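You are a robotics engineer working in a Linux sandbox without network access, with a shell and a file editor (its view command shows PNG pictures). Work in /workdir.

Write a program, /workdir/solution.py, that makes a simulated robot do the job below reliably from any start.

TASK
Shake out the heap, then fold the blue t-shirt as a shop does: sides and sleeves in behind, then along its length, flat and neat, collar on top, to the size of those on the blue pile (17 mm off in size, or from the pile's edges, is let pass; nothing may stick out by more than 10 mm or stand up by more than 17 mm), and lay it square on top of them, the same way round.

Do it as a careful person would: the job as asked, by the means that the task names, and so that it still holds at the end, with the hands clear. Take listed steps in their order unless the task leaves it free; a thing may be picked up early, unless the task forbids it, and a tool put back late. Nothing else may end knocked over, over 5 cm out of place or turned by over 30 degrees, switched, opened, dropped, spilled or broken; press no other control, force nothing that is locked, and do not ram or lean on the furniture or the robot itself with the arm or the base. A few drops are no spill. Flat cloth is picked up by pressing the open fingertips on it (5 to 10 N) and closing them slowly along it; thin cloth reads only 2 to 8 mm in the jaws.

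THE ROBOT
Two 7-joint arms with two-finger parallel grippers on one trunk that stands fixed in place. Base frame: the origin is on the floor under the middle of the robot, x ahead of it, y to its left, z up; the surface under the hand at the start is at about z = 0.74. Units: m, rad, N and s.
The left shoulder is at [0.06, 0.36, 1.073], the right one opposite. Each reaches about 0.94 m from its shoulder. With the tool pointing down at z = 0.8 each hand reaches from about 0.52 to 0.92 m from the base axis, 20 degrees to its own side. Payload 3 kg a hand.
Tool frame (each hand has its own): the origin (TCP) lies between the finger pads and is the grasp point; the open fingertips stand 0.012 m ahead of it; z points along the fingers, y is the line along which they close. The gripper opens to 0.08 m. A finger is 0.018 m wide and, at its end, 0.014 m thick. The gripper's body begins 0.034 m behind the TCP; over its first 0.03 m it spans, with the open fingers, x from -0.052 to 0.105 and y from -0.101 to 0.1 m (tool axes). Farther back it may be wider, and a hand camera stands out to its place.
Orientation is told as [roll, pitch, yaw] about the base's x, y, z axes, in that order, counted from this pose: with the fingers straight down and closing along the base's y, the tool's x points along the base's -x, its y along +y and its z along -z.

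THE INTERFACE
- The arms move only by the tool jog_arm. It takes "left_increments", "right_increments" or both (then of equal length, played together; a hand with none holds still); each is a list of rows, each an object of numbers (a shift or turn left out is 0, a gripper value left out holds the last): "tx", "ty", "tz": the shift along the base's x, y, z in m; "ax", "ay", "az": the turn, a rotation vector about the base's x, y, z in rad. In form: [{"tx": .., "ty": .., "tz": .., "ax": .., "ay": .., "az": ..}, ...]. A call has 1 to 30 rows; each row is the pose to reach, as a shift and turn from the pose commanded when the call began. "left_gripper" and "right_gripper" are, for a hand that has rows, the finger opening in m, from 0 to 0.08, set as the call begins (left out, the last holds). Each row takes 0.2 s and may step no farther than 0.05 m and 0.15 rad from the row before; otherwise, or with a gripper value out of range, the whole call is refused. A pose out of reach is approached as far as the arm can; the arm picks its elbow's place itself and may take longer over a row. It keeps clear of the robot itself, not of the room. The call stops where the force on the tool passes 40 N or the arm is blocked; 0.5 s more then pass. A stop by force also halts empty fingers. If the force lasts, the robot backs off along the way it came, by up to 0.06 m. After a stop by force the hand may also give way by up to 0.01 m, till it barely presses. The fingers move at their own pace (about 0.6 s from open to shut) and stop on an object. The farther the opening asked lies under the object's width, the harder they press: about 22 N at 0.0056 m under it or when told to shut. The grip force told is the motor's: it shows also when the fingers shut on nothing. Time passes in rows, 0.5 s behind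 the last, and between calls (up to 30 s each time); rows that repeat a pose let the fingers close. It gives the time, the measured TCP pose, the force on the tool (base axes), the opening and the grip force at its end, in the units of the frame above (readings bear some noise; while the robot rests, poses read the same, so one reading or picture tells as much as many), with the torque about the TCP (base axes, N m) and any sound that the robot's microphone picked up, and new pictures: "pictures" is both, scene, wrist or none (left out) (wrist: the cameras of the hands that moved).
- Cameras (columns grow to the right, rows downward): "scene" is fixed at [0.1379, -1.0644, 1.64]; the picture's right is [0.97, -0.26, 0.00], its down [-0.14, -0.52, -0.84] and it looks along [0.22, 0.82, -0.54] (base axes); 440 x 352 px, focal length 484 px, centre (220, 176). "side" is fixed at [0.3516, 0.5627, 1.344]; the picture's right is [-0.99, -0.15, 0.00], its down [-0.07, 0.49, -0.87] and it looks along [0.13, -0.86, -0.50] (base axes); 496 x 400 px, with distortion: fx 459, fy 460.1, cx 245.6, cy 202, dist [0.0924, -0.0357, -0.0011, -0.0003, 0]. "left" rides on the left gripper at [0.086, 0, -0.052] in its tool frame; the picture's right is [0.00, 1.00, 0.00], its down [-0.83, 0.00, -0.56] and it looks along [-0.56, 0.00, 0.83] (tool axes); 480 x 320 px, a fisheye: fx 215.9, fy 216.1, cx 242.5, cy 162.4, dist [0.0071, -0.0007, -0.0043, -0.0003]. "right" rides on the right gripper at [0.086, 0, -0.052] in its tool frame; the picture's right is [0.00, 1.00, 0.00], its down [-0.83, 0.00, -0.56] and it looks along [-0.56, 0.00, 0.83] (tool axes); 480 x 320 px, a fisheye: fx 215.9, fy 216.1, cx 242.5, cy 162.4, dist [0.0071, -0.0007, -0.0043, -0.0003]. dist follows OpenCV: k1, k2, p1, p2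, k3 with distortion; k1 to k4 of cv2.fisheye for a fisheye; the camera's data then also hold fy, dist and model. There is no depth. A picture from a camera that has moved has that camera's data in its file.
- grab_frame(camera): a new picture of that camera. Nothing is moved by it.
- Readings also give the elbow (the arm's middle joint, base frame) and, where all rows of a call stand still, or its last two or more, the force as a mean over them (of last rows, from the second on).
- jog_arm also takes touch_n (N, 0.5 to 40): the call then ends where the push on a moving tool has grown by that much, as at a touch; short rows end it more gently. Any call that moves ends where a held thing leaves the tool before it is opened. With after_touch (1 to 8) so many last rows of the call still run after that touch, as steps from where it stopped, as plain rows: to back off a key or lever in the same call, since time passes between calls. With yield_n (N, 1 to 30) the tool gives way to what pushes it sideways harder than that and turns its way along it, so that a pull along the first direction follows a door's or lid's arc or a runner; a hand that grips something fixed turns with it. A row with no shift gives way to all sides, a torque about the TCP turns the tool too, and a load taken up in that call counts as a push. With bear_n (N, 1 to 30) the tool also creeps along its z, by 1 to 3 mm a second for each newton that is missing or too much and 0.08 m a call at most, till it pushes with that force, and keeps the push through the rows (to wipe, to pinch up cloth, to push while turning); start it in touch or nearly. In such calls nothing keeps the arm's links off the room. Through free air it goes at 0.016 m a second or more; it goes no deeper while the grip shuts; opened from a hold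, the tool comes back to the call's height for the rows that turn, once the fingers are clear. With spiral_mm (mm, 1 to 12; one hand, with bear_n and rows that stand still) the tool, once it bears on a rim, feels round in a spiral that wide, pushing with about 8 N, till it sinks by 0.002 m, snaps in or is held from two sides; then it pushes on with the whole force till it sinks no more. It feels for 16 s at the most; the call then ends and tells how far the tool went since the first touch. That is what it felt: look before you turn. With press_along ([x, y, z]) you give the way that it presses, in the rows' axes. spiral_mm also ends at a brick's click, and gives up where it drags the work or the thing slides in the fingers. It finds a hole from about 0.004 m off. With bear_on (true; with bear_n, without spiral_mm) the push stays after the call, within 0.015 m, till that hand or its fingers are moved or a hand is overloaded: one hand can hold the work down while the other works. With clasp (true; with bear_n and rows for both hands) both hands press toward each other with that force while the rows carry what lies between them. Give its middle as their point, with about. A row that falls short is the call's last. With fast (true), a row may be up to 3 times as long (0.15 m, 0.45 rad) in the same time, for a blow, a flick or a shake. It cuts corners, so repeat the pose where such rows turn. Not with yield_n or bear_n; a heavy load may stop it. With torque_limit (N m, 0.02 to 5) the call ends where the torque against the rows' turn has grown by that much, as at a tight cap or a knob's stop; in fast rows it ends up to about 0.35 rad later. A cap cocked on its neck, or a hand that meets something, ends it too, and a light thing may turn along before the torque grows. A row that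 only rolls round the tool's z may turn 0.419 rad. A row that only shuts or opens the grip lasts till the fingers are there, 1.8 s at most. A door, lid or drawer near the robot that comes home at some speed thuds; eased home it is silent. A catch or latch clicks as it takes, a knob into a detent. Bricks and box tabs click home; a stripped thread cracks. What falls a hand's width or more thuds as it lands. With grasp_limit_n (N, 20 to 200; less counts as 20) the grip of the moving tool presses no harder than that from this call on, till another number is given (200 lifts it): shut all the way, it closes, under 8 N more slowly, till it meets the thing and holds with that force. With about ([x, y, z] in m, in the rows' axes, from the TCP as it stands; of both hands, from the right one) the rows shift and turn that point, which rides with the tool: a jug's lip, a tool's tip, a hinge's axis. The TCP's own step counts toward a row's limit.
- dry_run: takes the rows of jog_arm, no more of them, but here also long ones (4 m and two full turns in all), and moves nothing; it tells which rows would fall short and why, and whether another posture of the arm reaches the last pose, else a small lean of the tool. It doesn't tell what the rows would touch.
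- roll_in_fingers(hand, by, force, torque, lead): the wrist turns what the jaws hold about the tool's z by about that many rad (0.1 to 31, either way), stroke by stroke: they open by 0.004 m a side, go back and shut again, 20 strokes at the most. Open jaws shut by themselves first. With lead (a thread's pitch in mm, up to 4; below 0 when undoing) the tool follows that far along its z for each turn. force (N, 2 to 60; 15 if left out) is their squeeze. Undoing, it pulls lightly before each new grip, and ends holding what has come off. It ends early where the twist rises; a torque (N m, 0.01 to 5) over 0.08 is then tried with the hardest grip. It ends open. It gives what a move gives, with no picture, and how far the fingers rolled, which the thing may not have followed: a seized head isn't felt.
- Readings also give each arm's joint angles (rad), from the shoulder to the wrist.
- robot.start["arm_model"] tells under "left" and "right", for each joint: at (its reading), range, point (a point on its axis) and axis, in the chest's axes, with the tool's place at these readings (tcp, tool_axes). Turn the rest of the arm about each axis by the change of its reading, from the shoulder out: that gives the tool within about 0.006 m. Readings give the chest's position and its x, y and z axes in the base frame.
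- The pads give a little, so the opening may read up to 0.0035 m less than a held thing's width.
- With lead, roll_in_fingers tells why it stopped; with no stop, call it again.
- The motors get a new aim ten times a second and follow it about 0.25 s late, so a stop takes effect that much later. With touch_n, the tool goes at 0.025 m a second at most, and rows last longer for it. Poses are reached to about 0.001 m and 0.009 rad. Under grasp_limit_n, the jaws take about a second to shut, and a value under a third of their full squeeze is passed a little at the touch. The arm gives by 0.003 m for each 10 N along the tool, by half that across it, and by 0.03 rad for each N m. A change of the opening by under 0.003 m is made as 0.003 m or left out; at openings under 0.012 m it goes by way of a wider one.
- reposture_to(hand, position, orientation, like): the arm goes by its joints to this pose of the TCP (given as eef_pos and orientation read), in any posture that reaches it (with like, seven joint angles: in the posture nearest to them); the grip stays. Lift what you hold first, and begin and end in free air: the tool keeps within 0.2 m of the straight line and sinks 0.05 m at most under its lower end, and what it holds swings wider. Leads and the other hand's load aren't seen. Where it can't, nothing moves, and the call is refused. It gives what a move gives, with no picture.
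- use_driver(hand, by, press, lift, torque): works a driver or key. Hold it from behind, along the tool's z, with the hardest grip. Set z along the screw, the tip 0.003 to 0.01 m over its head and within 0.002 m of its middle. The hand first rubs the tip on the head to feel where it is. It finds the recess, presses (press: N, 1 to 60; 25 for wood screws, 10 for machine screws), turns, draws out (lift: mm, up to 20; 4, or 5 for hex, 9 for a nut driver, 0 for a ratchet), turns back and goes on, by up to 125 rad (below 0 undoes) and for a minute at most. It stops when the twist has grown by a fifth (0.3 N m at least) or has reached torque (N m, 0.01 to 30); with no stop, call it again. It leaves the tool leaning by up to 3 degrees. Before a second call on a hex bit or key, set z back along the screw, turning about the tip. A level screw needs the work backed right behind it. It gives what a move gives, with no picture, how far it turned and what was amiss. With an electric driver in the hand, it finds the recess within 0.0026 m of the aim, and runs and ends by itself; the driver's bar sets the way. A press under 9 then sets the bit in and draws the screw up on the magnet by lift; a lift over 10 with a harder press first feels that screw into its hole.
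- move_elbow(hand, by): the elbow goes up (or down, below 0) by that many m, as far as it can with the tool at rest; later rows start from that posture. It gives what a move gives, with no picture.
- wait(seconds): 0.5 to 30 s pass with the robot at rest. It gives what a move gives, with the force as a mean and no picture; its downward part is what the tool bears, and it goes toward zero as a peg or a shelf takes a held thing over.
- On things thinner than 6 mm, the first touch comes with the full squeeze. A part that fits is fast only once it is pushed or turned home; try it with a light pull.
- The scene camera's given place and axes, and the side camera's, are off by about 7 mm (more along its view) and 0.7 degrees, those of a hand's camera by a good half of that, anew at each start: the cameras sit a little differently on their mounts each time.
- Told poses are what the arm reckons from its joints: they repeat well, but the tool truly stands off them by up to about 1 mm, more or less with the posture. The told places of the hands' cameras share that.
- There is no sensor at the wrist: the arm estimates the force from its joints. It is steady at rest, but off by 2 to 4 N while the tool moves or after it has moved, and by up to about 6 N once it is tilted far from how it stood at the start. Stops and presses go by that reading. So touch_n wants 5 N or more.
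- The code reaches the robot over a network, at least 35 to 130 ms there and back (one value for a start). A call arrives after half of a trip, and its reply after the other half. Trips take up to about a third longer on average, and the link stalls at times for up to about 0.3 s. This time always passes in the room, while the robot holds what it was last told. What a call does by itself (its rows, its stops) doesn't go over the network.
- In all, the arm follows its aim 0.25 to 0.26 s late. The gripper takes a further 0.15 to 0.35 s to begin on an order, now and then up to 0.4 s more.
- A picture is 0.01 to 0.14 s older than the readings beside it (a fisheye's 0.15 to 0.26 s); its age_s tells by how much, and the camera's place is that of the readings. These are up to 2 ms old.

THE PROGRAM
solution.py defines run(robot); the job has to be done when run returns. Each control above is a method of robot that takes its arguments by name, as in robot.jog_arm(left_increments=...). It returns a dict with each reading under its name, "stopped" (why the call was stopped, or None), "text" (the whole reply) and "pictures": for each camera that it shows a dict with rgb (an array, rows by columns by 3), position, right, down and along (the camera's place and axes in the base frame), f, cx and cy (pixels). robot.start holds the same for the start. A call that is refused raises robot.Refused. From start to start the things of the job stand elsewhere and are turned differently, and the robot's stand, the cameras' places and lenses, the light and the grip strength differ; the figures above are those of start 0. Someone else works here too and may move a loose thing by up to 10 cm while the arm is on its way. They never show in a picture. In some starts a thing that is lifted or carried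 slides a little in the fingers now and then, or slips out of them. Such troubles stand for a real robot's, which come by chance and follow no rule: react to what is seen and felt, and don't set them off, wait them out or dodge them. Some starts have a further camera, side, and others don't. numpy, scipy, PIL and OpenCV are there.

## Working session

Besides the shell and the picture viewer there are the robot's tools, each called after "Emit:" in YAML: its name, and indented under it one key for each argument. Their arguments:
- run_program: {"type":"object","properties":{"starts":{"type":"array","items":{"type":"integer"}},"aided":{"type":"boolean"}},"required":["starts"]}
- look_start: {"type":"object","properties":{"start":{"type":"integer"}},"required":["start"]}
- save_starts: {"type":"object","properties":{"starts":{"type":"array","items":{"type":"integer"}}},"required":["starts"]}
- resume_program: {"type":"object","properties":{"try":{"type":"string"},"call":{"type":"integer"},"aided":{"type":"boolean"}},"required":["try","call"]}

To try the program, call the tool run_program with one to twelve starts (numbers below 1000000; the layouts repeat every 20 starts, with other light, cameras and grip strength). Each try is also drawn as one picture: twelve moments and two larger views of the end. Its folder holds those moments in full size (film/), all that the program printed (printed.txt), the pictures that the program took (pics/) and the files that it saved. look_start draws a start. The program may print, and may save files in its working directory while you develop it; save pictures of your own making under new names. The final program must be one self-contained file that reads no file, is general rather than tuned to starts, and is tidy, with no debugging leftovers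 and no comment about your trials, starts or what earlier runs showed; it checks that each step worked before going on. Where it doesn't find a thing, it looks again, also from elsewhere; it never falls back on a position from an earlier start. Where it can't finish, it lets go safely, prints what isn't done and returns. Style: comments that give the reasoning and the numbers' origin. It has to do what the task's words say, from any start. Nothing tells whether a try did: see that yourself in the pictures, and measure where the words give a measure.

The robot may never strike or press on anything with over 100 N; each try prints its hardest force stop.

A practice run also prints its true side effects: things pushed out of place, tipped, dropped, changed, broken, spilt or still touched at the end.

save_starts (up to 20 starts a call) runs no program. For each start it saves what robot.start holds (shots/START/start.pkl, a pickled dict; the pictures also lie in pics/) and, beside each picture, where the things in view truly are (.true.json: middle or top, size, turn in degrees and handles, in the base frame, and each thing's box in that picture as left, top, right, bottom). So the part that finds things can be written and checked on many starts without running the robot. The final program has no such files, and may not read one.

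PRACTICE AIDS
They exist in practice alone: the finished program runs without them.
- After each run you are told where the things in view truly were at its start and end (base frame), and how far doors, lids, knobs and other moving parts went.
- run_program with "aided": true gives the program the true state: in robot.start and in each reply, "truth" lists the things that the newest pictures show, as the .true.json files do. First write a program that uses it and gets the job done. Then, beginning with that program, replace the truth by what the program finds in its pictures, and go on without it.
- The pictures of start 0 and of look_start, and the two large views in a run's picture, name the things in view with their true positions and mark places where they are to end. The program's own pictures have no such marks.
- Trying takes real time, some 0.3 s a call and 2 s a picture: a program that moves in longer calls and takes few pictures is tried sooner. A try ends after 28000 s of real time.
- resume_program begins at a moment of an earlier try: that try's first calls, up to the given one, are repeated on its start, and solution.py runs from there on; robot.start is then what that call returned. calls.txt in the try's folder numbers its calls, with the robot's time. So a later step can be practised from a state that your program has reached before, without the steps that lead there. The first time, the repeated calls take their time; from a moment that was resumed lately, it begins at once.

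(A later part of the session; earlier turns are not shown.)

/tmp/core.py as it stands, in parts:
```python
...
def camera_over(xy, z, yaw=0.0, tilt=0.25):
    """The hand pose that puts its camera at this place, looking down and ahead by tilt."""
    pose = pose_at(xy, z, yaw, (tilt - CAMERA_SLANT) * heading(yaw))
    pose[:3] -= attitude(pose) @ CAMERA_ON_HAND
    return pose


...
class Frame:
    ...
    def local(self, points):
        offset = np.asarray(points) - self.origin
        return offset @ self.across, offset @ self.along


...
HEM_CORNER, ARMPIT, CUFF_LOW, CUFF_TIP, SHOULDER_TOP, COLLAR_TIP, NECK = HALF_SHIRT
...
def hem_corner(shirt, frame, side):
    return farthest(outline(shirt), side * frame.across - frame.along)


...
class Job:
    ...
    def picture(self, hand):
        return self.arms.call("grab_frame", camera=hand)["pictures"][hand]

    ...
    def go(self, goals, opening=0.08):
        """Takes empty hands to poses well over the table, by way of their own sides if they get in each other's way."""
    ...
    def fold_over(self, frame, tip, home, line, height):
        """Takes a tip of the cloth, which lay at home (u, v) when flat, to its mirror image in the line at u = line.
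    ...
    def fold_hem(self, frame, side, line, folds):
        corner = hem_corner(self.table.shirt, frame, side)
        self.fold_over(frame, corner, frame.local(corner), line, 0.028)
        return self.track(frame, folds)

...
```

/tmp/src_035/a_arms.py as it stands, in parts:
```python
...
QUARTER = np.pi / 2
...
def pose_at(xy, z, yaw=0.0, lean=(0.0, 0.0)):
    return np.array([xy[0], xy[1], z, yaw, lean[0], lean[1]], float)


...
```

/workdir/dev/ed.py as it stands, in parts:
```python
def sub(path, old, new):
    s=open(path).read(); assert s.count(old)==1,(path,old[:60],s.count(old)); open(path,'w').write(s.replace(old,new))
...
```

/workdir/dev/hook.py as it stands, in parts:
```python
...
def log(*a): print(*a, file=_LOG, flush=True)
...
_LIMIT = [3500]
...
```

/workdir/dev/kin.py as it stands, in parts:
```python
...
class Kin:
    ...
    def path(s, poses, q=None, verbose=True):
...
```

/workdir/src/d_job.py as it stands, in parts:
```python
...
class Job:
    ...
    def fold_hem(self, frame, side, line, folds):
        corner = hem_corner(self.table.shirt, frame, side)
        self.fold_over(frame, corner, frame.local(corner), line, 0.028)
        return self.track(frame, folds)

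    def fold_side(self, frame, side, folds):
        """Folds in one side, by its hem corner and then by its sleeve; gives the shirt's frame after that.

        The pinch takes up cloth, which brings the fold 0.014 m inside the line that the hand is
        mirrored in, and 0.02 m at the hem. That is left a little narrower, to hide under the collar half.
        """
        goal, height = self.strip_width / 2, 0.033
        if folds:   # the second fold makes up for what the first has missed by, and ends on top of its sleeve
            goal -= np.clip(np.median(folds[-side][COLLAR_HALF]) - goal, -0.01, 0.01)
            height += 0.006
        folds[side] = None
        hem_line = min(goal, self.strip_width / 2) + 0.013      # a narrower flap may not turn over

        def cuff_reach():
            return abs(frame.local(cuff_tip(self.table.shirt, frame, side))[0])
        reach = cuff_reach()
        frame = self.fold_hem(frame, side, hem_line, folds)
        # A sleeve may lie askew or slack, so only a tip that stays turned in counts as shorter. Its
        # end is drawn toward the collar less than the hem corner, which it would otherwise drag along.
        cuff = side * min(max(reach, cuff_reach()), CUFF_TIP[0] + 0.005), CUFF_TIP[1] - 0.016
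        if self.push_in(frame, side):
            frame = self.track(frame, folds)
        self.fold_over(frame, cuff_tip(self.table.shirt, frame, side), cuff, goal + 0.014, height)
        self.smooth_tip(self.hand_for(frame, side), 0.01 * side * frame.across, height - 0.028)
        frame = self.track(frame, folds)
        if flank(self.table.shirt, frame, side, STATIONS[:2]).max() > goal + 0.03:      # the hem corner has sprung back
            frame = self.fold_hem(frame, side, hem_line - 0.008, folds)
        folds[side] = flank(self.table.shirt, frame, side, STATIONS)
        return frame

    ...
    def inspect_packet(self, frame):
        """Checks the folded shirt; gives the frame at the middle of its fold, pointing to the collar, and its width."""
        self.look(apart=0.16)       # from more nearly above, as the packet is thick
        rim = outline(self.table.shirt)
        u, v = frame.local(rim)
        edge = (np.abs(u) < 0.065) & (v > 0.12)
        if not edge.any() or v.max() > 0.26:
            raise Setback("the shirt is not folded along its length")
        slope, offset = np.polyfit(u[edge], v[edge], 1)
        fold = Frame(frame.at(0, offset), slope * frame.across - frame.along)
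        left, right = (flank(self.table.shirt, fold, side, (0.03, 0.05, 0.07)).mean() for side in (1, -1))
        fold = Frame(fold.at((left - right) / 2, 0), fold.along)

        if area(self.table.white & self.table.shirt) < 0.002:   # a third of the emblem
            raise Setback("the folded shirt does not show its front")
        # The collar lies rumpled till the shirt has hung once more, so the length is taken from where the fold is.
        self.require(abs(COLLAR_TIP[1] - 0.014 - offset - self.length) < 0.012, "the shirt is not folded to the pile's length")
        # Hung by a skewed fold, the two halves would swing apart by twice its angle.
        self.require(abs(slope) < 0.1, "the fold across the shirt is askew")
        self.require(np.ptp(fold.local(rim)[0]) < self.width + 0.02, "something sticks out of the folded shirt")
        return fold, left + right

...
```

```bash
cd /workdir; ls runs/035_start67 | grep -v map_; cat runs/035_start67/printed.txt | head -30; cat dev/onpile.py; cat dev/ed.py; cat dev/build.sh; cat dev/sum.sh
```

```text
calls.txt
film
film.png
log.txt
pics
printed.txt
solution.py
import sys; sys.path[:0]=['/tmp','/workdir/dev']
from dv import *
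def info(d):
    E=P=None
    for l in open(d+'/log.txt'):
        if 'ERROR' in l: E=json.loads(l.split('ERROR')[1])
        if ' PILE' in l: P=json.loads(l.split('PILE')[1])
    if E is None: E=json.load(open('/workdir/dev/states.json'))[d.split('start')[1]]['error']
    return {h:np.array(v) for h,v in E.items()},Frame(P['origin'],P['along']),P
def ortho(pic,err,fr,z,half=0.16,res=0.0008):
    g=np.arange(-half,half,res); U,V=np.meshgrid(-g,-g)
    uv=project(pic,np.dstack([fr.at(U,V),np.full(U.shape,z)]),err).astype(np.float32)
    im=cv2.remap(pic['rgb'],uv,None,cv2.INTER_CUBIC)[...,::-1].copy()
    return im,(lambda u,v:(int(round((half-u)/res)),int(round((half-v)/res))))
def top(d,f):
    E,fr,P=info(d); im,px=ortho(load(f),E['right' if 'right' in f else 'left'],fr,0.795)
    T=truth(d,'folded blue t-shirt'); b=np.array([px(*fr.local(p)) for p in box(T)]); cv2.polylines(im,[b],True,(0,255,0),1)
    S=truth(d,'blue t-shirt'); tf=Frame(T['centre'][:2],heading(np.radians(T['yaw']+90)))
    for c in S['corners']: cv2.circle(im,px(*fr.local(c[:2])),2,(0,0,255),-1)
    u,v=tf.local(np.array(S['corners'])[:,:2])
    print(d[-12:],'top',S['top_z'],'corners u,v',np.round(1000*np.c_[u,v]).astype(int).tolist(),'neck',np.round(1000*np.array(tf.local(S['neck'][:2]))),'centre',np.round(1000*np.array(tf.local(S['centre'][:2]))),S['centre'][2])
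    cv2.putText(im,d[-12:]+' %.3f'%S['top_z'],(2,12),0,0.45,(0,255,255),1)
    return im
def side(f,h=400):
    im=cv2.imread(f)[40:200,120:360][::-1,::-1]; return cv2.resize(im,None,fx=h/160,fy=h/160,interpolation=cv2.INTER_CUBIC)
def sub(path, old, new):
    s=open(path).read(); assert s.count(old)==1,(path,old[:60],s.count(old)); open(path,'w').write(s.replace(old,new))
def between(path, a, b, new):
    s=open(path).read(); i=s.index(a); j=s.index(b,i) if b else len(s); open(path,'w').write(s[:i]+new+s[j:])
A='/workdir/src/a_arms.py'; B='/workdir/src/b_eyes.py'; C='/workdir/src/c_shape.py'; D='/workdir/src/d_job.py'; H='/workdir/dev/hook.py'
#!/bin/bash
cd /workdir; cat src/*.py > /tmp/core.py; cat src/*.py dev/hook.py "$@" > solution.py; python3 -m pyflakes solution.py 2>/dev/null | head
#!/bin/bash
r=$1; shift
for s in "$@"; do echo -n "s$s: "; grep -E '^(>>>|!!!|    -> )' /workdir/runs/${r}_start$s/log.txt | grep -vE 'calibrate|measure_pile|spread_out|let_go' | sed -e 's/at call //' -e 's/ t=.*//' -e "s/'it is //g; s/'//g; s/lay_by_//; s/a sleeve is turned in/sleeve/; s/off the site/off/" | cut -c1-90 | tr '\n' '|' | sed -e 's/>>> //g' -e 's/  */ /g' -e 's/ -> //g'; grep -oE 't=[0-9.]+ real=[0-9]+' /workdir/runs/${r}_start$s/log.txt | tail -1; done
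```

```bash
cd /workdir; for s in 40 42 43 44 47 50 53 59; do echo "== $s"; grep -hE "OVER|STRIP|PACKET|FOLD|ONPILE|fault" runs/034_start$s/log.txt | cut -c1-170; grep -h '"blue t-shirt"' runs/034_start$s/log.txt | tail -1 | cut -c1-400; done
```

```text
== 40
    OVER tip [144, -1] home [144, -1] line 98 end [49, 22] yaw off 0
    OVER tip [243, 312] home [245, 325] line 100 end [-43, 337] yaw off 0
    OVER tip [-158, -1] home [-158, -1] line 94 end [-27, 22] yaw off 0
    OVER tip [-228, 305] home [-243, 325] line 96 end [50, 336] yaw off -30
    STRIP [739, 38] width 162 [142, 144, 150, 154, 157, 158, 160, 161, 162, 162, 160, 160, 162, 163, 164, 164, 163] off [0, 1, 1, 0, 0, 0, -1, -2, -1, -1, -1, 0, 1, 1, 2,
    PACKET [-85, 83, -1, 214]
    FOLD [549, 22] 5.7 width 163 at v [4, 191] skew 1.9
    ONPILE [-92, 99, -122, 101]
   TRUTH {"name": "blue t-shirt", "centre": [0.42, -0.318, 0.794], "corners": [[0.303, -0.266, 0.794], [0.344, -0.416, 0.787], [0.538, -0.375, 0.801], [0.496, -0.208, 0.798]], "top_z": 0.814, "own_corners": [[0.501, -0.298, 0.789], [0.487, -0.333, 0.793], [0.454, -0.269, 0.795], [0.448, -0.348, 0.786]], "lies_open": 0.26, "neck": [0.521, -0.271, 0.783]}
== 42
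    OVER tip [142, 2] home [142, 2] line 98 end [49, 27] yaw off 0
    OVER tip [245, 318] home [245, 325] line 100 end [-44, 338] yaw off 0
    OVER tip [-155, -4] home [-155, -4] line 93 end [-28, 19] yaw off 0
    OVER tip [-203, 302] home [-244, 325] line 95 end [47, 335] yaw off -30
    STRIP [745, 80] width 173 [148, 153, 157, 161, 163, 165, 166, 167, 167, 168, 168, 170, 173, 175, 176, 176, 175] off [2, 0, -1, -1, -1, -1, 0, 1, 2, 1, 0, -1, 0, 0, 0,
    PACKET [-89, 89, -1, 200]
    FOLD [550, 62] 5.8 width 177 at v [4, 196] skew 1.7
    ONPILE [-101, 98, -119, 105]
   TRUTH {"name": "blue t-shirt", "centre": [0.434, -0.359, 0.793], "corners": [[0.322, -0.295, 0.789], [0.357, -0.463, 0.791], [0.547, -0.432, 0.81], [0.512, -0.246, 0.8]], "top_z": 0.811, "own_corners": [[0.524, -0.324, 0.79], [0.534, -0.371, 0.787], [0.485, -0.309, 0.799], [0.431, -0.343, 0.786]], "lies_open": 0.27, "neck": [0.539, -0.33, 0.785]}
== 43
    OVER tip [141, -4] home [141, -4] line 98 end [47, 22] yaw off -180
    OVER tip [232, 313] home [235, 325] line 100 end [-35, 336] yaw off 30
    OVER tip [-153, 0] home [-153, 0] line 101 end [-45, 23] yaw off 0
    OVER tip [-210, 314] home [-245, 325] line 103 end [32, 333] yaw off 0
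    STRIP [848, 70] width 179 [159, 162, 166, 169, 172, 175, 177, 179, 180, 180, 177, 175, 177, 179, 178, 179, 181] off [2, 1, 1, 0, 0, 0, 0, 0, -1, -1, -3, -2, -2, 0, 0,
!!! fault the fold across the shirt is askew
    PACKET [-94, 92, -1, 201]
    FOLD [655, 56] 7.6 width 183 at v [3, 193] skew 4.5
    ONPILE [-100, 101, -110, 110]
   TRUTH {"name": "blue t-shirt", "centre": [0.564, -0.299, 0.793], "corners": [[0.454, -0.363, 0.786], [0.636, -0.411, 0.783], [0.672, -0.216, 0.791], [0.491, -0.195, 0.795]], "top_z": 0.812, "own_corners": [[0.657, -0.279, 0.795], [0.64, -0.35, 0.791], [0.613, -0.261, 0.805], [0.602, -0.293, 0.787]], "lies_open": 0.27, "neck": [0.673, -0.324, 0.784]}
== 44
    OVER tip [153, 43] home [153, 43] line 100 end [46, 65] yaw off 0
    OVER tip [229, 320] home [239, 325] line 102 end [-32, 334] yaw off -30
    OVER tip [-150, 8] home [-150, 8] line 109 end [-64, 30] yaw off 0
    OVER tip [-242, 318] home [-245, 325] line 111 end [22, 334] yaw off 30
!!! fault a side of the shirt is not folded straight
    STRIP [740, 85] width 173 [200, 196, 186, 177, 168, 162, 162, 162, 161, 164, 167, 170, 172, 176, 179, 182, 181] off [17, 13, 6, -1, -8, -12, -11, -9, -7, -6, -4, -2, 
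!!! fault something sticks out of the folded shirt
    PACKET [-102, 126, -2, 190]
    FOLD [554, 45] 12.5 width 192 at v [9, 190] skew 3.3
    ONPILE [-102, 111, -127, 114]
   TRUTH {"name": "blue t-shirt", "centre": [0.437, -0.341, 0.792], "corners": [[0.317, -0.334, 0.788], [0.395, -0.46, 0.796], [0.577, -0.354, 0.784], [0.458, -0.205, 0.78]], "top_z": 0.815, "own_corners": [[0.432, -0.216, 0.742], [0.476, -0.374, 0.789], [0.468, -0.315, 0.79], [0.434, -0.27, 0.786]], "lies_open": 0.3, "neck": [0.532, -0.269, 0.783]}
== 47
    OVER tip [149, 4] home [149, 4] line 98 end [43, 27] yaw off 0
    OVER tip [228, 312] home [235, 325] line 100 end [-36, 335] yaw off 0
    OVER tip [-147, -6] home [-147, -6] line 100 end [-46, 19] yaw off 0
    OVER tip [-205, 311] home [-245, 325] line 102 end [41, 334] yaw off -30
    STRIP [740, -31] width 166 [145, 150, 154, 158, 162, 163, 165, 165, 166, 168, 167, 165, 165, 166, 166, 162, 161] off [0, 0, 1, 1, 0, 1, 0, -1, -1, -1, -2, 0, 1, 0, 1,
    PACKET [-95, 94, -3, 203]
    FOLD [541, -47] 4.6 width 183 at v [9, 199] skew 2.8
   TRUTH {"name": "blue t-shirt", "centre": [0.597, -0.073, 0.745], "corners": [[0.394, 0.095, 0.742], [0.393, -0.205, 0.745], [0.691, -0.314, 0.76], [0.7, 0.163, 0.748]], "top_z": 0.767, "own_corners": [[0.394, 0.095, 0.742], [0.403, -0.202, 0.742], [0.678, -0.31, 0.76], [0.676, 0.165, 0.749]], "lies_open": 0.74, "neck": [0.614, -0.084, 0.746]}
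== 50
    OVER tip [157, -5] home [157, -5] line 98 end [33, 19] yaw off 0
    OVER tip [233, 299] home [245, 325] line 100 end [-45, 336] yaw off 0
    OVER tip [-156, -1] home [-156, -1] line 103 end [-47, 22] yaw off 0
    OVER tip [-227, 307] home [-245, 325] line 105 end [34, 337] yaw off 0
    STRIP [834, 50] width 167 [128, 134, 142, 146, 150, 152, 153, 155, 159, 160, 161, 163, 167, 171, 175, 177, 178] off [1, 1, 0, 0, 1, 0, 0, 0, -1, -2, -2, -2, -1, 0, 1,
!!! fault the fold across the shirt is askew
    PACKET [-97, 89, -2, 200]
    FOLD [641, 28] 9.7 width 171 at v [11, 194] skew 6.6
   TRUTH {"name": "blue t-shirt", "centre": [0.628, 0.052, 0.745], "corners": [[0.423, -0.093, 0.758], [0.728, -0.196, 0.756], [0.743, 0.267, 0.766], [0.431, 0.216, 0.742]], "top_z": 0.77, "own_corners": [[0.431, 0.216, 0.742], [0.425, -0.093, 0.748], [0.717, -0.188, 0.755], [0.722, 0.26, 0.757]], "lies_open": 0.74, "neck": [0.649, 0.057, 0.746]}
== 53
    OVER tip [155, 5] home [155, 5] line 99 end [40, 26] yaw off 0
    OVER tip [238, 313] home [241, 325] line 101 end [-38, 333] yaw off 0
    OVER tip [-146, -3] home [-146, -3] line 93 end [-33, 22] yaw off 0
    OVER tip [-186, 308] home [-245, 325] line 95 end [55, 334] yaw off -30
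    STRIP [778, -31] width 168 [156, 158, 160, 162, 166, 170, 172, 174, 176, 176, 172, 172, 168, 168, 168, 166, 162] off [1, 0, -1, -2, -2, -1, 0, 1, 2, 2, 3, 1, 1, -1, 0
!!! fault the fold across the shirt is askew
    PACKET [-97, 95, -4, 207]
    FOLD [578, -39] 5.8 width 186 at v [7, 200] skew 5.4
    OVER tip [151, 9] home [151, 9] line 98 end [72, 62] yaw off 0
    OVER tip [246, 324] home [245, 325] line 100 end [-44, 337] yaw off 0
    OVER tip [-152, 6] home [-152, 6] line 98 end [-39, 30] yaw off 0
    OVER tip [-225, 309] home [-245, 325] line 100 end [38, 335] yaw off -30
!!! fault a side of the shirt is not folded straight
    STRIP [799, -67] width 179 [228, 221, 208, 195, 194, 188, 179, 183, 185, 185, 181, 179, 179, 177, 179, 176, 173] off [-15, -9, -3, 3, 4, 6, 11, 8, 6, 5, 2, 0, -1, -3,
!!! fault the fold across the shirt is askew
!!! fault something sticks out of the folded shirt
    PACKET [-141, 107, -2, 202]
    FOLD [609, -65] 3.4 width 213 at v [9, 189] skew 6.8
   TRUTH {"name": "blue t-shirt", "centre": [0.533, -0.044, 0.771], "corners": [[0.479, 0.057, 0.757], [0.524, -0.177, 0.746], [0.59, -0.148, 0.748], [0.572, 0.044, 0.746]], "top_z": 0.83, "own_corners": [[0.521, -0.012, 0.745], [0.532, -0.174, 0.741], [0.518, -0.039, 0.741], [0.479, -0.01, 0.761]], "lies_open": 0.17, "neck": [0.583, -0.06, 0.746]}
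== 59
   TRUTH {"name": "blue t-shirt", "centre": [0.551, -0.044, 0.751], "corners": [[0.348, -0.044, 0.751], [0.574, -0.303, 0.751], [0.728, 0.09, 0.752], [0.508, 0.12, 0.743]], "top_z": 0.785, "own_corners": [[0.487, -0.137, 0.763], [0.495, -0.241, 0.742], [0.355, -0.034, 0.741], [0.69, 0.079, 0.746]], "lies_open": 0.63, "neck": [0.554, 0.126, 0.748]}
```

```bash
cd /workdir; cat > /tmp/e.py <<'EOF'
import sys; sys.path.insert(0,'/workdir/dev')
from ed import *
sub(D,'''        corner = hem_corner(self.table.shirt, frame, side)
        self.fold_over(frame, corner, frame.local(corner), line, 0.028)
''','''        """A corner that lies turned in is taken to the same place as a flat one; a narrower flap would spring back."""
        corner = hem_corner(self.table.shirt, frame, side)
        self.fold_over(frame, corner, (side * HEM_CORNER[0], frame.local(corner)[1]), line, 0.028)
''')
sub(D,"hem_line = min(goal, self.strip_width / 2) + 0.013      # a narrower flap may not turn over","hem_line = min(goal, self.strip_width / 2) + 0.014")
sub(D,'''        # A sleeve may lie askew or slack, so only a tip that stays turned in counts as shorter. Its
        # end is drawn toward the collar less than the hem corner, which it would otherwise drag along.
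''','''        # A sleeve may lie askew or slack, so only a tip that stays turned in counts as shorter. Its end is
        # put 0.019 m toward the hem, which tapers the shoulders by the 0.01 m that they flare on the pile.
''')
sub(D,"CUFF_TIP[1] - 0.016","CUFF_TIP[1] - 0.019")
sub(D,'''.max() > goal + 0.03:      # the hem corner has sprung back
            frame = self.fold_hem(frame, side, hem_line - 0.008, folds)''','''.max() > goal + 0.025:     # the hem corner has sprung back
            frame = self.fold_hem(frame, side, hem_line, folds)''')
sub(D,"< self.width + 0.02, \"something","< self.width + 0.023, \"something")
EOF
python3 /tmp/e.py
cat > dev/x4.py <<'EOF'

def views(job, tag):
    p = job.pile; log('VIEWS', tag, _N[0])
    job.picture('right')
    job.go({'right': pose_at((0.45, -0.5), 1.1)})
    job.go({'left': camera_over(p.origin + [0.0, 0.33], 0.93, -QUARTER, 1.25)}); job.picture('left')

_LIMIT[0] = 7500
_inspect = Job.inspect_stack
def _inspect_and_view(self):
    _inspect(self); views(self, 'laid')
Job.inspect_stack = _inspect_and_view
_run = run
def run(robot):
    try: _run(robot)
    except OutOfTime: log('!!! out of time'); print('cut short for real time')
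EOF
dev/build.sh dev/x4.py; python3 dev/fake.py 2>&1 | tail -5; cat src/a_arms.py
```

```text
    ONPILE [-83, 83, -102, 101]
VIEWS laid 283
[287] snap left picture<views<_inspect_and_view
[288] go  t=408.0 real=11 L[0.45, 0.42, 1.08, 0.0, -0.0, 0.0] w=0.08 F=[0.0, 0.0, 0.0] R[0.45, -0.42, 1.08, 0.0, 0.0, 0.0] w=0.08 F=[0.0, 0.0, 0.0] 
The shirt lies folded on the pile.
"""Shakes out a heaped t-shirt, folds it as a shop does and lays it on the pile of folded ones.

1. The pile is measured with the hand cameras; it gives the size to fold to.
2. The shirt is shaken and hung by its corners till it lies open and face down.
3. Each side with its sleeve is folded onto the back, then the collar half over the hem half.
4. Both hands lift the packet by its fold and lay it on the pile.
Each step is checked, by the jaws' opening or in pictures. Lengths are in m, angles in rad.
"""
import itertools
from contextlib import suppress

import cv2
import numpy as np
from scipy.ndimage import map_coordinates
from scipy.optimize import least_squares
from scipy.spatial.transform import Rotation

HANDS = ("left", "right")
SIDE = {"left": 1, "right": -1}
OTHER = {"left": "right", "right": "left"}
QUARTER = np.pi / 2
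TABLE = 0.74                                # height of the work top, from the task
SHOULDER = np.array([0.06, 0.36, 1.073])    # the left one, from the task


class Setback(Exception):
    """A step did not work out; the job goes on from a fresh look at the table."""


class GiveUp(Exception):
    """The job cannot be finished."""


def unit(vector):
    return np.asarray(vector, float) / np.linalg.norm(vector)


def heading(angle):
    return np.array([np.cos(angle), np.sin(angle)])


def bearing(vector):
    return float(np.arctan2(vector[1], vector[0]))


def leftward(vector):
    return np.array([-vector[1], vector[0]])


def wrap(angle):
    return (angle + np.pi) % (2 * np.pi) - np.pi


# ---------------------------------------------------------------------------------- hand poses
# A pose is [x, y, z, yaw, lean x, lean y]. At yaw 0 the jaws close along y and the camera sits on
# the robot's side of the hand; the lean tips the fingers from straight down toward that direction.
# Such poses can be blended linearly, and the wrist then turns the way that its joint allows.

FINGERS_DOWN = np.diag([-1.0, 1.0, -1.0])
# The last joint runs from -3.65 to 2.08 rad (arm_model). As yaw, counted from the arm's own
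# direction and positive where the camera swings outward, that is this range, less 0.25 each side.
WRIST_RANGE = (-1.83, 3.40)
NEAREST, FARTHEST = 0.18, 0.705     # the wrist's distance from the shoulder; a straight arm spans 0.719 m
# Points on the underside of the gripper's body and of its camera, in tool axes (from the task).
HAND_UNDERSIDE = np.array([[x, y, -0.034] for x in (-0.052, -0.01, 0.035) for y in np.linspace(-0.101, 0.101, 11)]
                          + [[x, y, -0.034] for x in (0.055, 0.075, 0.095, 0.115) for y in (-0.03, 0, 0.03)])


def pose_at(xy, z, yaw=0.0, lean=(0.0, 0.0)):
    return np.array([xy[0], xy[1], z, yaw, lean[0], lean[1]], float)


def tipping(lean):
    return Rotation.from_rotvec([lean[1], -lean[0], 0.0])


def attitude(pose):
    return (tipping(pose[4:]) * Rotation.from_rotvec([0, 0, pose[3]])).as_matrix() @ FINGERS_DOWN


def from_shoulder(hand, xy):
    return np.asarray(xy[:2]) - SHOULDER[:2] * [1, SIDE[hand]]


def wrist_turn(hand, xy, yaw):
    return -SIDE[hand] * (yaw - bearing(from_shoulder(hand, xy)))


def unwound(hand, xy, yaw):
    """The same yaw, plus the whole turns that bring it nearest to the middle of the wrist's range."""
    offset = wrist_turn(hand, xy, yaw) - np.mean(WRIST_RANGE)
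    return yaw - SIDE[hand] * (wrap(offset) - offset)


def wrist_limited(hand, xy, yaw):
    turn = wrist_turn(hand, xy, yaw)
    return yaw - SIDE[hand] * (np.clip(turn, *WRIST_RANGE) - turn)


def wrist_distance(hand, pose):
    """Shoulder to wrist centre, which lies 0.207 m behind the TCP and 0.088 m inward (arm_model)."""
    fingers = attitude(pose)[:, 2]
    flange = pose[:3] - 0.207 * fingers - SHOULDER * [1, SIDE[hand], 1]
    return np.linalg.norm(flange - 0.088 * unit(flange - (flange @ fingers) * fingers))


def within_reach(hand, pose):
    """The pose, leaned just enough to keep the wrist where the elbow's range lets it go."""
    pose = pose.copy()
    outward = unit(from_shoulder(hand, pose))
    while np.linalg.norm(pose[4:]) < 1.15:      # past that, leaning gains no more reach
        distance = wrist_distance(hand, pose)
        if NEAREST <= distance <= FARTHEST:
            break
        pose[4:] += 0.015 * outward * (1 if distance > 0.5 else -1)
    return pose


def hands_gap(first, second):
    """The least distance, seen from above, between the bodies of two hands in these poses."""
    first, second = ((pose[:3] + HAND_UNDERSIDE @ attitude(pose).T)[:, :2] for pose in (first, second))
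    return np.linalg.norm(first[:, None] - second, axis=-1).min()


def arms_gap(places):
    """How far, seen from above, the nearer hand stays on its own side of the arm that reaches past it."""
    gaps = [np.inf]
    for hand in HANDS:
        arm = unit(from_shoulder(OTHER[hand], places[OTHER[hand]]))
        offset = places[hand][:2] - places[OTHER[hand]][:2]
        if offset @ arm < 0:
            gaps.append(SIDE[hand] * offset @ leftward(arm))
    return min(gaps)


class Arms:
    """Moves the hands through poses, and raises Setback where they do not get there."""

    def __init__(self, robot):
        self.robot = robot
        self.state = dict(robot.start)

    def call(self, name, **arguments):
        try:
            reply = getattr(self.robot, name)(**arguments)
        except self.robot.Refused as refusal:
            raise Setback(f"{name} was refused: {refusal}") from refusal
        self.state.update(reply)
        return reply

    def attitude(self, hand):
        return Rotation.from_euler("xyz", self.state[hand + "_orientation"]).as_matrix() @ FINGERS_DOWN

    def pose(self, hand):
        position, axes = self.state[hand + "_eef_pos"], self.attitude(hand)
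        lean = axes[:2, 2] / np.sinc(np.arccos(np.clip(-axes[2, 2], -1, 1)) / np.pi)
        yaw = bearing(-tipping(lean).inv().apply(axes[:, 0]))
        return pose_at(position, position[2], unwound(hand, position, yaw), lean)

    def holds(self, hand):
        # Empty jaws shut to 0.5 mm or less; cloth keeps them 2 mm or more apart.
        return 0.001 < self.state[hand + "_width"] < 0.025

    def rows(self, hand, poses):
        start, axes = self.pose(hand)[:3], self.attitude(hand)
        steps = [np.r_[pose[:3] - start, Rotation.from_matrix(attitude(pose) @ axes.T).as_rotvec()]
                 for pose in poses]
        return [dict(zip(("tx", "ty", "tz", "ax", "ay", "az"), step.tolist())) for step in steps]

    def follow(self, paths, opening=None, **options):
        """Plays equally long lists of poses, one for each hand that moves."""
        paths = {hand: [within_reach(hand, pose) for pose in path] for hand, path in paths.items()}
        count, done = len(next(iter(paths.values()))), 0
        while done < count:
            # A call takes 30 rows, and its rotation vectors have to stay short of half a turn.
            end = done + 1
            while end < min(count, done + 30) and all(
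                    abs(path[end][3] - path[done][3]) < 2.3 for path in paths.values()):
                end += 1
            arguments = {hand + "_increments": self.rows(hand, path[done:end]) for hand, path in paths.items()}
            if opening is not None:
                arguments.update({hand + "_gripper": opening for hand in paths})
            reply = self.call("jog_arm", **arguments, **options)
            if reply["stopped"]:
                if "touch_n" in options and all(self.holds(hand) for hand in paths):
                    return
                raise Setback(f"a move was stopped: {reply['stopped']}")
            for hand, path in paths.items():
                if "bear_n" not in options and np.linalg.norm(self.pose(hand)[:3] - path[end - 1][:3]) > 0.015:
                    raise Setback(f"the {hand} arm fell short")
            done = end

    def line(self, goals, step=0.04, turn=0.12, start=None):
        """Straight paths to the goal poses, in rows no longer than step (m) and turn (rad)."""
        start = start or {hand: self.pose(hand) for hand in goals}
        changes = {hand: within_reach(hand, goal) - start[hand] for hand, goal in goals.items()}
        count = int(max(1, *(np.ceil(max(np.linalg.norm(change[:3]) / step, np.linalg.norm(change[3:]) / turn))
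                             for change in changes.values())))
        return {hand: [start[hand] + change * (row + 1) / count for row in range(count)]
                for hand, change in changes.items()}

    def move(self, *waypoints, step=0.04, turn=0.12, rest=0, opening=None, **options):
        """Goes through the waypoints (each a dict of hand: pose) without a halt, then rests some rows."""
        paths = {hand: [self.pose(hand)] for hand in waypoints[0]}
        for goals in waypoints:
            leg = self.line(goals, step, turn, {hand: path[-1] for hand, path in paths.items()})
            paths = {hand: path + leg[hand] for hand, path in paths.items()}
        self.follow({hand: path[1:] + path[-1:] * rest for hand, path in paths.items()}, opening, **options)

    def dash(self, *waypoints, **options):
        """A quick move of empty hands through free air."""
        self.move(*waypoints, step=0.09, turn=0.3, fast=True, **options)

    def shifted(self, hands, shift):
        return {hand: self.pose(hand) + np.r_[shift, 0, 0, 0] for hand in hands}

    def level(self, hands, z):
        return {hand: np.r_[self.pose(hand)[:2], z, self.pose(hand)[3:]] for hand in hands}

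    def stay(self, hands, **options):
        self.follow({hand: [self.pose(hand)] for hand in hands}, **options)

    def straighten_elbow(self, hand, always=False):
        """Over many moves the elbow creeps sideways; this puts it back upright, with the hand in place."""
        joints = self.state[hand + "_joint angles"]
        if not always and abs(joints[2]) < 0.35 and abs(joints[4]) < 0.8:
            return
        pose = self.pose(hand)
        swing = -SIDE[hand] * bearing(from_shoulder(hand, pose))
        upright = [swing, 0.1, 0.0, 1.7, 0.0, 1.6, -wrist_turn(hand, pose, pose[3])]
        try:
            self.call("reposture_to", hand=hand, position=list(self.state[hand + "_eef_pos"]),
                      orientation=list(self.state[hand + "_orientation"]), like=[float(a) for a in upright])
        except Setback:
            pass    # nothing has moved, and the present posture still works
```

```bash
cd /workdir; cat src/b_eyes.py; cat dev/fake.py
```

```text
# ------------------------------------------------------------------------------------- pictures
# Pictures of the hand cameras are redrawn as maps: the view from straight above onto a level
# plane. A map's rows run along x and its columns along y.

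CELL = 0.002    # about one camera pixel from half a metre up
MAP_ORIGIN = np.array([0.12, -0.72])
MAP_XY = MAP_ORIGIN + CELL * np.stack(np.indices((470, 630)), axis=-1)
CAMERA_ON_HAND = np.array([0.086, 0.0, -0.052])     # from the task, in tool axes
CAMERA_SLANT = np.arctan2(0.56, 0.83)               # it looks toward the fingers by this angle
FINGER_ROW = 0.66                                   # share of the picture's rows above the fingers


def camera_over(xy, z, yaw=0.0, tilt=0.25):
    """The hand pose that puts its camera at this place, looking down and ahead by tilt."""
    pose = pose_at(xy, z, yaw, (tilt - CAMERA_SLANT) * heading(yaw))
    pose[:3] -= attitude(pose) @ CAMERA_ON_HAND
    return pose


def project(picture, points, error):
    """Pixels of base-frame points; error is the mount's shift and turn, in the camera's axes."""
    axes = np.array([picture["right"], picture["down"], picture["along"]])
    local = ((points - picture["position"]) @ axes.T - error[:3]) @ Rotation.from_rotvec(error[3:]).as_matrix()
    radius = np.hypot(local[..., 0], local[..., 1]) + 1e-12
    angle = np.arctan2(radius, local[..., 2])
    scale = angle * np.polyval([*picture["dist"][::-1], 1], angle ** 2) / radius
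    return local[..., :2] * scale[..., None] * [picture["f"], picture["fy"]] + [picture["cx"], picture["cy"]]


def disc(diameter):
    size = 2 * int(round(diameter / CELL / 2)) + 1
    return cv2.getStructuringElement(cv2.MORPH_ELLIPSE, (size, size))


def morph(mask, operation, diameter):
    return cv2.morphologyEx(mask.astype(np.uint8), operation, disc(diameter)) > 0


def grown(mask, margin):
    return clearance(mask) <= margin


def clearance(mask):
    """For each cell, the distance to the nearest cell of the mask."""
    return CELL * cv2.distanceTransform((~mask).astype(np.uint8), cv2.DIST_L2, cv2.DIST_MASK_PRECISE)


def distance_outside(mask):
    """For each cell, the distance to the mask's edge; below 0 inside."""
    distance = clearance(mask) - clearance(~mask)
    return distance - np.sign(distance) * CELL / 2


def area(mask):
    return mask.sum() * CELL ** 2


def blobs(mask, least_area):
    """The connected parts of a mask that cover least_area (m^2) or more, largest first."""
    _, labels, stats, _ = cv2.connectedComponentsWithStats(mask.astype(np.uint8))
    areas = stats[1:, cv2.CC_STAT_AREA] * CELL ** 2
    return [labels == index + 1 for index in np.argsort(-areas) if areas[index] >= least_area]


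def outline(mask):
    """Base-frame points round the largest part of a mask, counter-clockwise from above."""
    contours, _ = cv2.findContours(mask.astype(np.uint8), cv2.RETR_EXTERNAL, cv2.CHAIN_APPROX_NONE)
    return MAP_ORIGIN + CELL * max(contours, key=cv2.contourArea)[:, 0, ::-1]


def polygon_mask(corners):
    cells = np.round((np.asarray(corners) - MAP_ORIGIN)[:, ::-1] / CELL * 16).astype(np.int32)
    return cv2.fillPoly(np.zeros(MAP_XY.shape[:2], np.uint8), [cells], 1, shift=4) > 0


def hull_mask(points):
    return polygon_mask(cv2.convexHull(np.asarray(points, np.float32))[:, 0])


def sample(layer, points):
    cells = np.round((np.asarray(points) - MAP_ORIGIN) / CELL).astype(int)
    cells = np.clip(cells, 0, np.array(layer.shape[:2]) - 1)
    return layer[cells[..., 0], cells[..., 1]]


class View:
    """One picture as a map at height z, sorted into blue cloth, its white print and bare wood."""

    def __init__(self, picture, error, z):
        self.eye, self.z = np.asarray(picture["position"]), z
        pixels = project(picture, np.dstack([MAP_XY, np.full(MAP_XY.shape[:2], z)]), error).astype(np.float32)
        height, width = picture["rgb"].shape[:2]
        off_centre = np.linalg.norm(pixels - [picture["cx"], picture["cy"]], axis=-1)
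        # The fisheye's image circle is as wide as the picture, and dark at its rim.
        self.seen = (pixels[..., 1] > 1) & (pixels[..., 1] < FINGER_ROW * height) & (off_centre < 0.46 * width)
        colour = cv2.remap(picture["rgb"].astype(np.float32), pixels, None, cv2.INTER_LINEAR)
        self.colour = cv2.GaussianBlur(colour, (0, 0), 0.6) + 1
        red, green, blue = np.moveaxis(self.colour, -1, 0)

        # These ratios do not depend on the light's strength. Blueness is about 0.5 on the cloth,
        # -0.4 on wood and near 0 on anything white or grey; the share of green tells wood from
        # red or yellow things, and the cloth from teal ones.
        blueness = (blue - red) / (blue + red)
        hue = (green - blue) / np.maximum(red - blue, 1)
        warm = self.seen & (blueness < -0.15)
        wood_blueness, wood_hue = (np.median(blueness[warm]), np.median(hue[warm])) if warm.any() else (-0.4, 0.55)
        self.wood = self.seen & (np.abs(blueness / wood_blueness - 1.1) < 0.5) & (np.abs(hue - wood_hue) < 0.22)
        bluish = self.seen & (blue > 1.15 * green)
        core = morph(bluish & (blueness > 0.22), cv2.MORPH_OPEN, 0.006)
        core |= bluish & (blueness > 0.12) & grown(core, 0.04)     # seen aslant, the cloth has a pale sheen
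        # Where blue is nearly level with red, a blurred edge is half cloth and half wood.
        blue_cloth = self.seen & grown(core, 0.004) & (blueness > -0.05)

        # The print is what is neither blue nor wood within the cloth's hull, an emblem's radius
        # deep at most; it lies on the outline where a fold crosses it.
        inner, self.cloth = np.zeros_like(core), np.zeros_like(core)
        for blob in blobs(blue_cloth, 0.002):      # anything smaller is some other blue thing
            inner |= hull_mask(outline(blob)) & grown(blob, 0.05)
            self.cloth |= blob
        inner &= self.seen & ~grown(morph(self.wood, cv2.MORPH_OPEN, 0.008), 0.003)
        self.cloth |= inner
        # The print reflects about four times as much red as the cloth; its edge lies halfway.
        self.white = inner & (red > 2.5 * np.median(red[core])) if core.any() else inner

    def shadow_of(self, corners, top):
        """The cells that a block with this footprint, from the table up to top, covers in the map."""
        scales = [(self.eye[2] - self.z) / (self.eye[2] - z) for z in (TABLE, top)]
        return hull_mask(np.vstack([self.eye[:2] + (corners - self.eye[:2]) * scale for scale in scales]))

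    def raised(self, mask, height):
        """Where the cells of a mask lie if what they show stands this much higher than the map."""
        scale = 1 - height / (self.eye[2] - self.z)
        row, column = (1 - scale) * (self.eye[:2] - MAP_ORIGIN) / CELL
        shrink = np.array([[scale, 0, column], [0, scale, row]])
        return cv2.warpAffine(mask.astype(np.uint8), shrink, mask.shape[::-1], flags=cv2.INTER_NEAREST) > 0

    def emblem_near(self, place, within):
        """The middle of the whole, round emblem that lies nearest to place, or None."""
        found = []
        for blob in blobs(morph(self.white, cv2.MORPH_OPEN, 0.04), 0.004):    # the opening drops the lettering
            rim = outline(blob)
            middle = MAP_XY[polygon_mask(rim)].mean(axis=0)
            radii = np.linalg.norm(rim - middle, axis=1)
            if radii.std() < 0.07 * radii.mean() and self.seen[grown(blob, 0.006)].all():
                found.append((np.linalg.norm(middle - place), tuple(middle)))
        return np.array(min(found)[1]) if found and min(found)[0] < within else None


class Frame:
    """A place and a direction on the table: v runs along a shirt toward its collar, u to v's left."""

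    def __init__(self, origin, along):
        self.origin, self.along = np.asarray(origin, float), unit(along)
        self.across = leftward(self.along)

    def at(self, u, v):
        return self.origin + np.multiply.outer(u, self.across) + np.multiply.outer(v, self.along)

    def local(self, points):
        offset = np.asarray(points) - self.origin
        return offset @ self.across, offset @ self.along


class Pile(Frame):
    """The top shirt of the pile, measured in a view from above; the origin is its middle."""

    def __init__(self, view, emblem):
        offset = MAP_XY - emblem
        distance = np.linalg.norm(offset, axis=-1)
        blob = next(part for part in blobs(view.cloth & (distance < 0.19), 0) if sample(part, emblem))
        rim = outline(blob)
        gap = np.minimum(clearance(blob ^ morph(blob, cv2.MORPH_ERODE, 0.004)), 0.006)

        # A folded shirt is its own mirror image, and the cap on the gaps discounts a heap that touches it.
        def lopsidedness(frame):
            u, v = frame.local(rim)
            return sample(gap, frame.at(-u, v)).mean()
        axis = min((Frame(emblem + shift * leftward(heading(angle)), heading(angle))
                    for angle in np.radians(np.arange(0, 180, 0.5)) for shift in (-0.002, 0, 0.002)),
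                   key=lopsidedness)
        # The lettering lies under the emblem, on the side away from the collar.
        lettering = view.white & blob & (distance > 0.055) & (distance < 0.09)
        if lettering.any() and offset[lettering].mean(axis=0) @ axis.along > 0:
            axis = Frame(axis.origin, -axis.along)

        u, v = axis.local(rim)
        flank = (np.abs(v - 0.03) < 0.07) & (np.abs(u) < 0.11)
        middle = np.abs(u) < 0.065
        if not ((flank & (u > 0)).any() and (flank & (u < 0)).any()):
            raise Setback("the pile's sides are hidden")
        left, right = np.median(u[flank & (u > 0)]), np.median(u[flank & (u < 0)])
        fold, collar = np.median(v[middle & (v < 0)]), v[middle].max()
        super().__init__(axis.at((left + right) / 2, (fold + collar) / 2), axis.along)
        self.width, self.length, self.top, self.emblem = left - right, collar - fold, view.z, emblem

    def corners(self, margin=0.0):
        return self.at((self.width / 2 + margin) * np.array([1, -1, -1, 1]),
                       (self.length / 2 + margin) * np.array([1, 1, -1, -1]))


def shirt_in(views, pile):
    """The mask of the largest piece of cloth beside the pile, or None."""
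    cloth = np.any([view.cloth & ~view.shadow_of(pile.corners(0.016), pile.top) for view in views], axis=0)
    # Raised cloth looks wider than it is; where any view shows wood, there is none.
    cloth &= ~np.any([grown(view.wood, 0.003) & ~view.cloth for view in views], axis=0)
    parts = blobs(morph(cloth, cv2.MORPH_OPEN, 0.004), 0.002)
    return polygon_mask(outline(parts[0])) if parts else None


class Table:
    """What lies where on the table, from several views at the table's height."""

    TALL = 0.085    # every other thing is taken to be this tall, as a basket or a small bottle is

    def __init__(self, views, pile, earlier=None):
        hidden = [view.shadow_of(pile.corners(0.016), pile.top) for view in views]
        self.shirt = shirt_in(views, pile)
        self.white = np.any([view.white & ~shadow for view, shadow in zip(views, hidden)], axis=0)
        self.whole = self.shirt is not None and np.any([view.seen for view in views], axis=0)[grown(self.shirt, 0.01)].all()

        if earlier is None:
            top = blobs(morph(np.any([view.wood for view in views], axis=0), cv2.MORPH_OPEN, 0.012), 0)[0]
            depth = top.sum(axis=0)
            free_run = top[:, depth > 0.9 * depth.max()]
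            self.edge = MAP_ORIGIN[0] + CELL * np.median(free_run.argmax(axis=0))
            self.wall = MAP_ORIGIN[0] + CELL * (len(top) - 1 - np.median(free_run[::-1].argmax(axis=0)))
        else:
            self.edge, self.wall = earlier.edge, earlier.wall
        beyond = (MAP_XY[..., 0] < self.edge + 0.01) | (MAP_XY[..., 0] > self.wall - 0.02)

        # Nothing stands on a line of sight that ends on bare table or cloth; what such lines leave,
        # level by level, are the things. Each camera reports those on its own side, where they hide least.
        middle = np.mean([view.eye[1] for view in views])
        own = [view.seen & ~beyond & (np.sign(view.eye[1] - middle) * (MAP_XY[..., 1] - middle) > -0.01) for view in views]
        bare = [view.seen & morph(view.wood | grown(view.cloth, 0.006) | shadow, cv2.MORPH_CLOSE, 0.008)
                for view, shadow in zip(views, hidden)]
        levels = [~beyond & (earlier is None)]      # at first, what is not in view counts as taken
        for level in np.arange(0, self.TALL, 0.01):
            seen, free = (np.any([view.raised(mask, level) for view, mask in zip(views, masks)], axis=0)
                          for masks in (own, bare))
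            # Out of view, a level is like the one under it and a little wider, as a basket flares.
            levels.append(morph((seen | grown(levels[-1], CELL)) & ~free, cv2.MORPH_OPEN, 0.006))
        cleared = seen | np.any(np.logical_and(own, bare), axis=0)
        self.things = earlier.things & ~cleared if earlier else np.zeros_like(beyond)
        # A glint on the wood shows in one view only, so what it leaves does not reach down to the table.
        feet = np.any(levels[1:4], axis=0)
        for part in blobs(np.any(levels[1:], axis=0), 0):
            self.things |= part & feet[part].any()

        things, on_pile = grown(morph(self.things, cv2.MORPH_CLOSE, 0.04), 0.006), polygon_mask(pile.corners(0.012))
        self.height = np.select([MAP_XY[..., 0] > self.wall - 0.015, things, on_pile],
                                [1.0, self.TALL, pile.top - TABLE + 0.004], 0.0)
        self.hand_room = distance_outside(self.height >= self.TALL)
        self.cloth_room = distance_outside((self.height > 0) | beyond)

    def has_room_for(self, pose, opening):
        """Whether a hand in this pose stays off the things, the pile and the wall."""
        axes = attitude(pose)
        underside = pose[:3] + HAND_UNDERSIDE @ axes.T
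        fingers = pose[:2] + np.outer([-1, 0, 1], axes[:2, 1]) * (opening / 2 + 0.014)
        return bool(np.all(underside[:, 2] - TABLE >= np.maximum(sample(self.height, underside[:, :2]), 0.012))
                    and np.all(pose[2] - TABLE >= sample(self.height, fingers)))

    def best_place(self, places, shape):
        """The frame among places that leaves most room round a shape.

        Each row of shape is (u, v, room): a point of the cloth, and the room that a hand needs
        there to pinch it later (0 if none has to).
        """
        u, v, room = np.transpose(shape)

        def margin(place):
            points = place.at(u, v)
            spare = np.minimum(sample(self.cloth_room, points), sample(self.hand_room, points) - room)
            return np.sort(np.minimum(spare, 0.04))[:4] @ [1, 0.3, 0.1, 0.1]
        return max(places, key=margin)

"""A kinematic stand-in for the robot, with a drawn table, to catch crashes before a real run."""
import sys, os, pickle, copy; sys.path[:0] = ['/workdir', '/workdir/dev']; os.makedirs('/tmp/fake', exist_ok=True); os.chdir('/tmp/fake')
import numpy as np, cv2, solution as S
from scipy.spatial.transform import Rotation as Rot
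ST = pickle.load(open('/workdir/shots/0/start.pkl', 'rb'))
BLUE, WOOD, WHITE = (55, 90, 160), (200, 150, 90), (230, 228, 220)
def inpoly(P, poly):
    m = S.polygon_mask(poly); return S.sample(m, P)
class Fake:
    class Refused(Exception): pass
    def __init__(s, shapes):
        s.start = copy.deepcopy(ST); s.st = {k: v for k, v in s.start.items() if k != 'pictures'}; s.shapes = shapes; s.k = 0; s.stopped = None
        for h in S.HANDS: s.st[h + '_joint angles'] = [0] * 7
    def R(s, h): return Rot.from_euler('xyz', s.st[h + '_orientation']).as_matrix() @ S.FINGERS_DOWN
    def out(s, **k): return {**copy.deepcopy(s.st), 'stopped': None, 'text': '', **k}
    def jog_arm(s, **a):
        held = all(0.001 < s.st[h + '_width'] < 0.02 for h in S.HANDS); anyheld = any(0.001 < s.st[h + '_width'] < 0.02 for h in S.HANDS)
        for h in S.HANDS:
            rows = a.get(h + '_increments')
            if not rows: continue
            assert len(rows) <= 30
            last = np.zeros(6); k = 3 if a.get('fast') else 1
            for r in rows:
                v = np.array([r[c] for c in ('tx', 'ty', 'tz', 'ax', 'ay', 'az')])
                assert np.linalg.norm(v[:3] - last[:3]) <= 0.05 * k + 1e-6, ('long', v, last)
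                assert (Rot.from_rotvec(v[3:]) * Rot.from_rotvec(last[3:]).inv()).magnitude() <= 0.15 * k + 1e-6, ('turn', v, last)
                last = v
            if 'touch_n' in a: last = last * 0.7
            R = Rot.from_rotvec(last[3:]).as_matrix() @ s.R(h)
            s.st[h + '_eef_pos'] = (np.array(s.st[h + '_eef_pos']) + last[:3]).tolist(); s.st[h + '_orientation'] = Rot.from_matrix(R @ S.FINGERS_DOWN).as_euler('xyz').tolist()
            if h + '_gripper' in a: s.st[h + '_width'] = max(a[h + '_gripper'], 0.004 * ('grasp_limit_n' in a))
        if anyheld and not any(0.001 < s.st[h + '_width'] < 0.02 for h in S.HANDS): s.k += 1
        s.st['time'] = round(s.st['time'] + 0.2 * len(rows or a.get('left_increments')) + 0.5, 1)
        return s.out(stopped='touch' if 'touch_n' in a else None)
    def reposture_to(s, **a): return s.out()
    def wait(s, **a): return s.out()
    def grab_frame(s, camera):
        p = dict(ST['pictures'][camera]); R = s.R(camera); p['position'] = np.array(s.st[camera + '_eef_pos']) + R @ S.CAMERA_ON_HAND
        c, n = np.cos(S.CAMERA_SLANT), np.sin(S.CAMERA_SLANT)
        p['right'], p['down'], p['along'] = R[:, 1], R @ [-c, 0, -n], R @ [-n, 0, c]
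        u, v = np.meshgrid((np.arange(480) - p['cx']) / p['f'], (np.arange(320) - p['cy']) / p['fy']); t = np.hypot(u, v) + 1e-9
        d = (np.sin(t) / t)[..., None] * (u[..., None] * p['right'] + v[..., None] * p['down']) + np.cos(t)[..., None] * p['along']
        def hit(z): return p['position'][:2] + d[..., :2] * ((z - p['position'][2]) / np.minimum(d[..., 2:], -1e-3))
        P = hit(0.74); im = np.full((320, 480, 3), 150, np.uint8); im[(P[..., 0] > 0.255) & (P[..., 0] < 0.895) & (P[..., 1] > -0.52)] = WOOD
        im[(P[..., 0] > 0.3) & (P[..., 0] < 0.7) & (P[..., 1] > 0.345)] = (30, 130, 120); im[(P[..., 0] > 0.64) & (P[..., 0] < 0.87) & (P[..., 1] < -0.22)] = WHITE
        polys, ball = s.shapes[min(s.k, len(s.shapes) - 1)]
        for q in polys: im[inpoly(P, q)] = BLUE
        if ball is not None: im[np.linalg.norm(P - ball, axis=-1) < 0.046] = WHITE
        P = hit(0.777); F = S.Frame((0.44, -0.33), S.heading(0.2)); u, v = F.local(P)
        im[(abs(u) < 0.088) & (abs(v) < 0.107)] = BLUE; im[np.hypot(u, v + 0.033) < 0.046] = WHITE; im[(abs(u) < 0.055) & (abs(v + 0.095) < 0.006)] = WHITE
        p['rgb'] = cv2.GaussianBlur(im, (0, 0), 0.7); return s.out(pictures={camera: p})
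def flat(o, a, up):
    F = S.Frame(o, S.heading(a)); return [F.at(*S.SHIRT.T)], (F.at(0, 0.3) if up else None)
if __name__ == '__main__':
    heap = ([np.array([[0.35, -0.15], [0.5, -0.15], [0.53, 0], [0.4, 0.05]])], None)
    diag = ([np.array([[0.64, -0.19], [0.33, -0.04], [0.38, 0.17], [0.53, 0.27], [0.64, 0.31]])], None)
    X = flat((0.72, 0.05), np.pi, False); F = S.Frame((0.72, 0.05), (-1, 0))
    def cut(lo, hi, v0=0): return [F.at(np.clip(S.SHIRT[:, 0], lo, hi), np.maximum(S.SHIRT[:, 1], v0))], None
    pack = ([F.at(np.array([-0.09, 0.09, 0.09, -0.09]), np.array([0, 0, 0.205, 0.205]))], F.at(0, 0.11))
    shapes = [heap, diag, flat((0.35, 0.05), 0, False), diag, flat((0.35, 0.05), 0, True), X, X, cut(-1, 0.09), cut(-1, 0.09), cut(-0.09, 0.09), pack, ([], None)]
    S.run(Fake(shapes)); os.system("grep -E '^(>>>|!!!|===|VIEW|    [-A-Z])' /tmp/fake/log.txt | cut -c1-200; grep '^\\[' /tmp/fake/log.txt | tail -2")
```

```bash
cd /workdir; rm -rf /tmp/src_036; cp -r src /tmp/src_036
```

```text
(no output)
```

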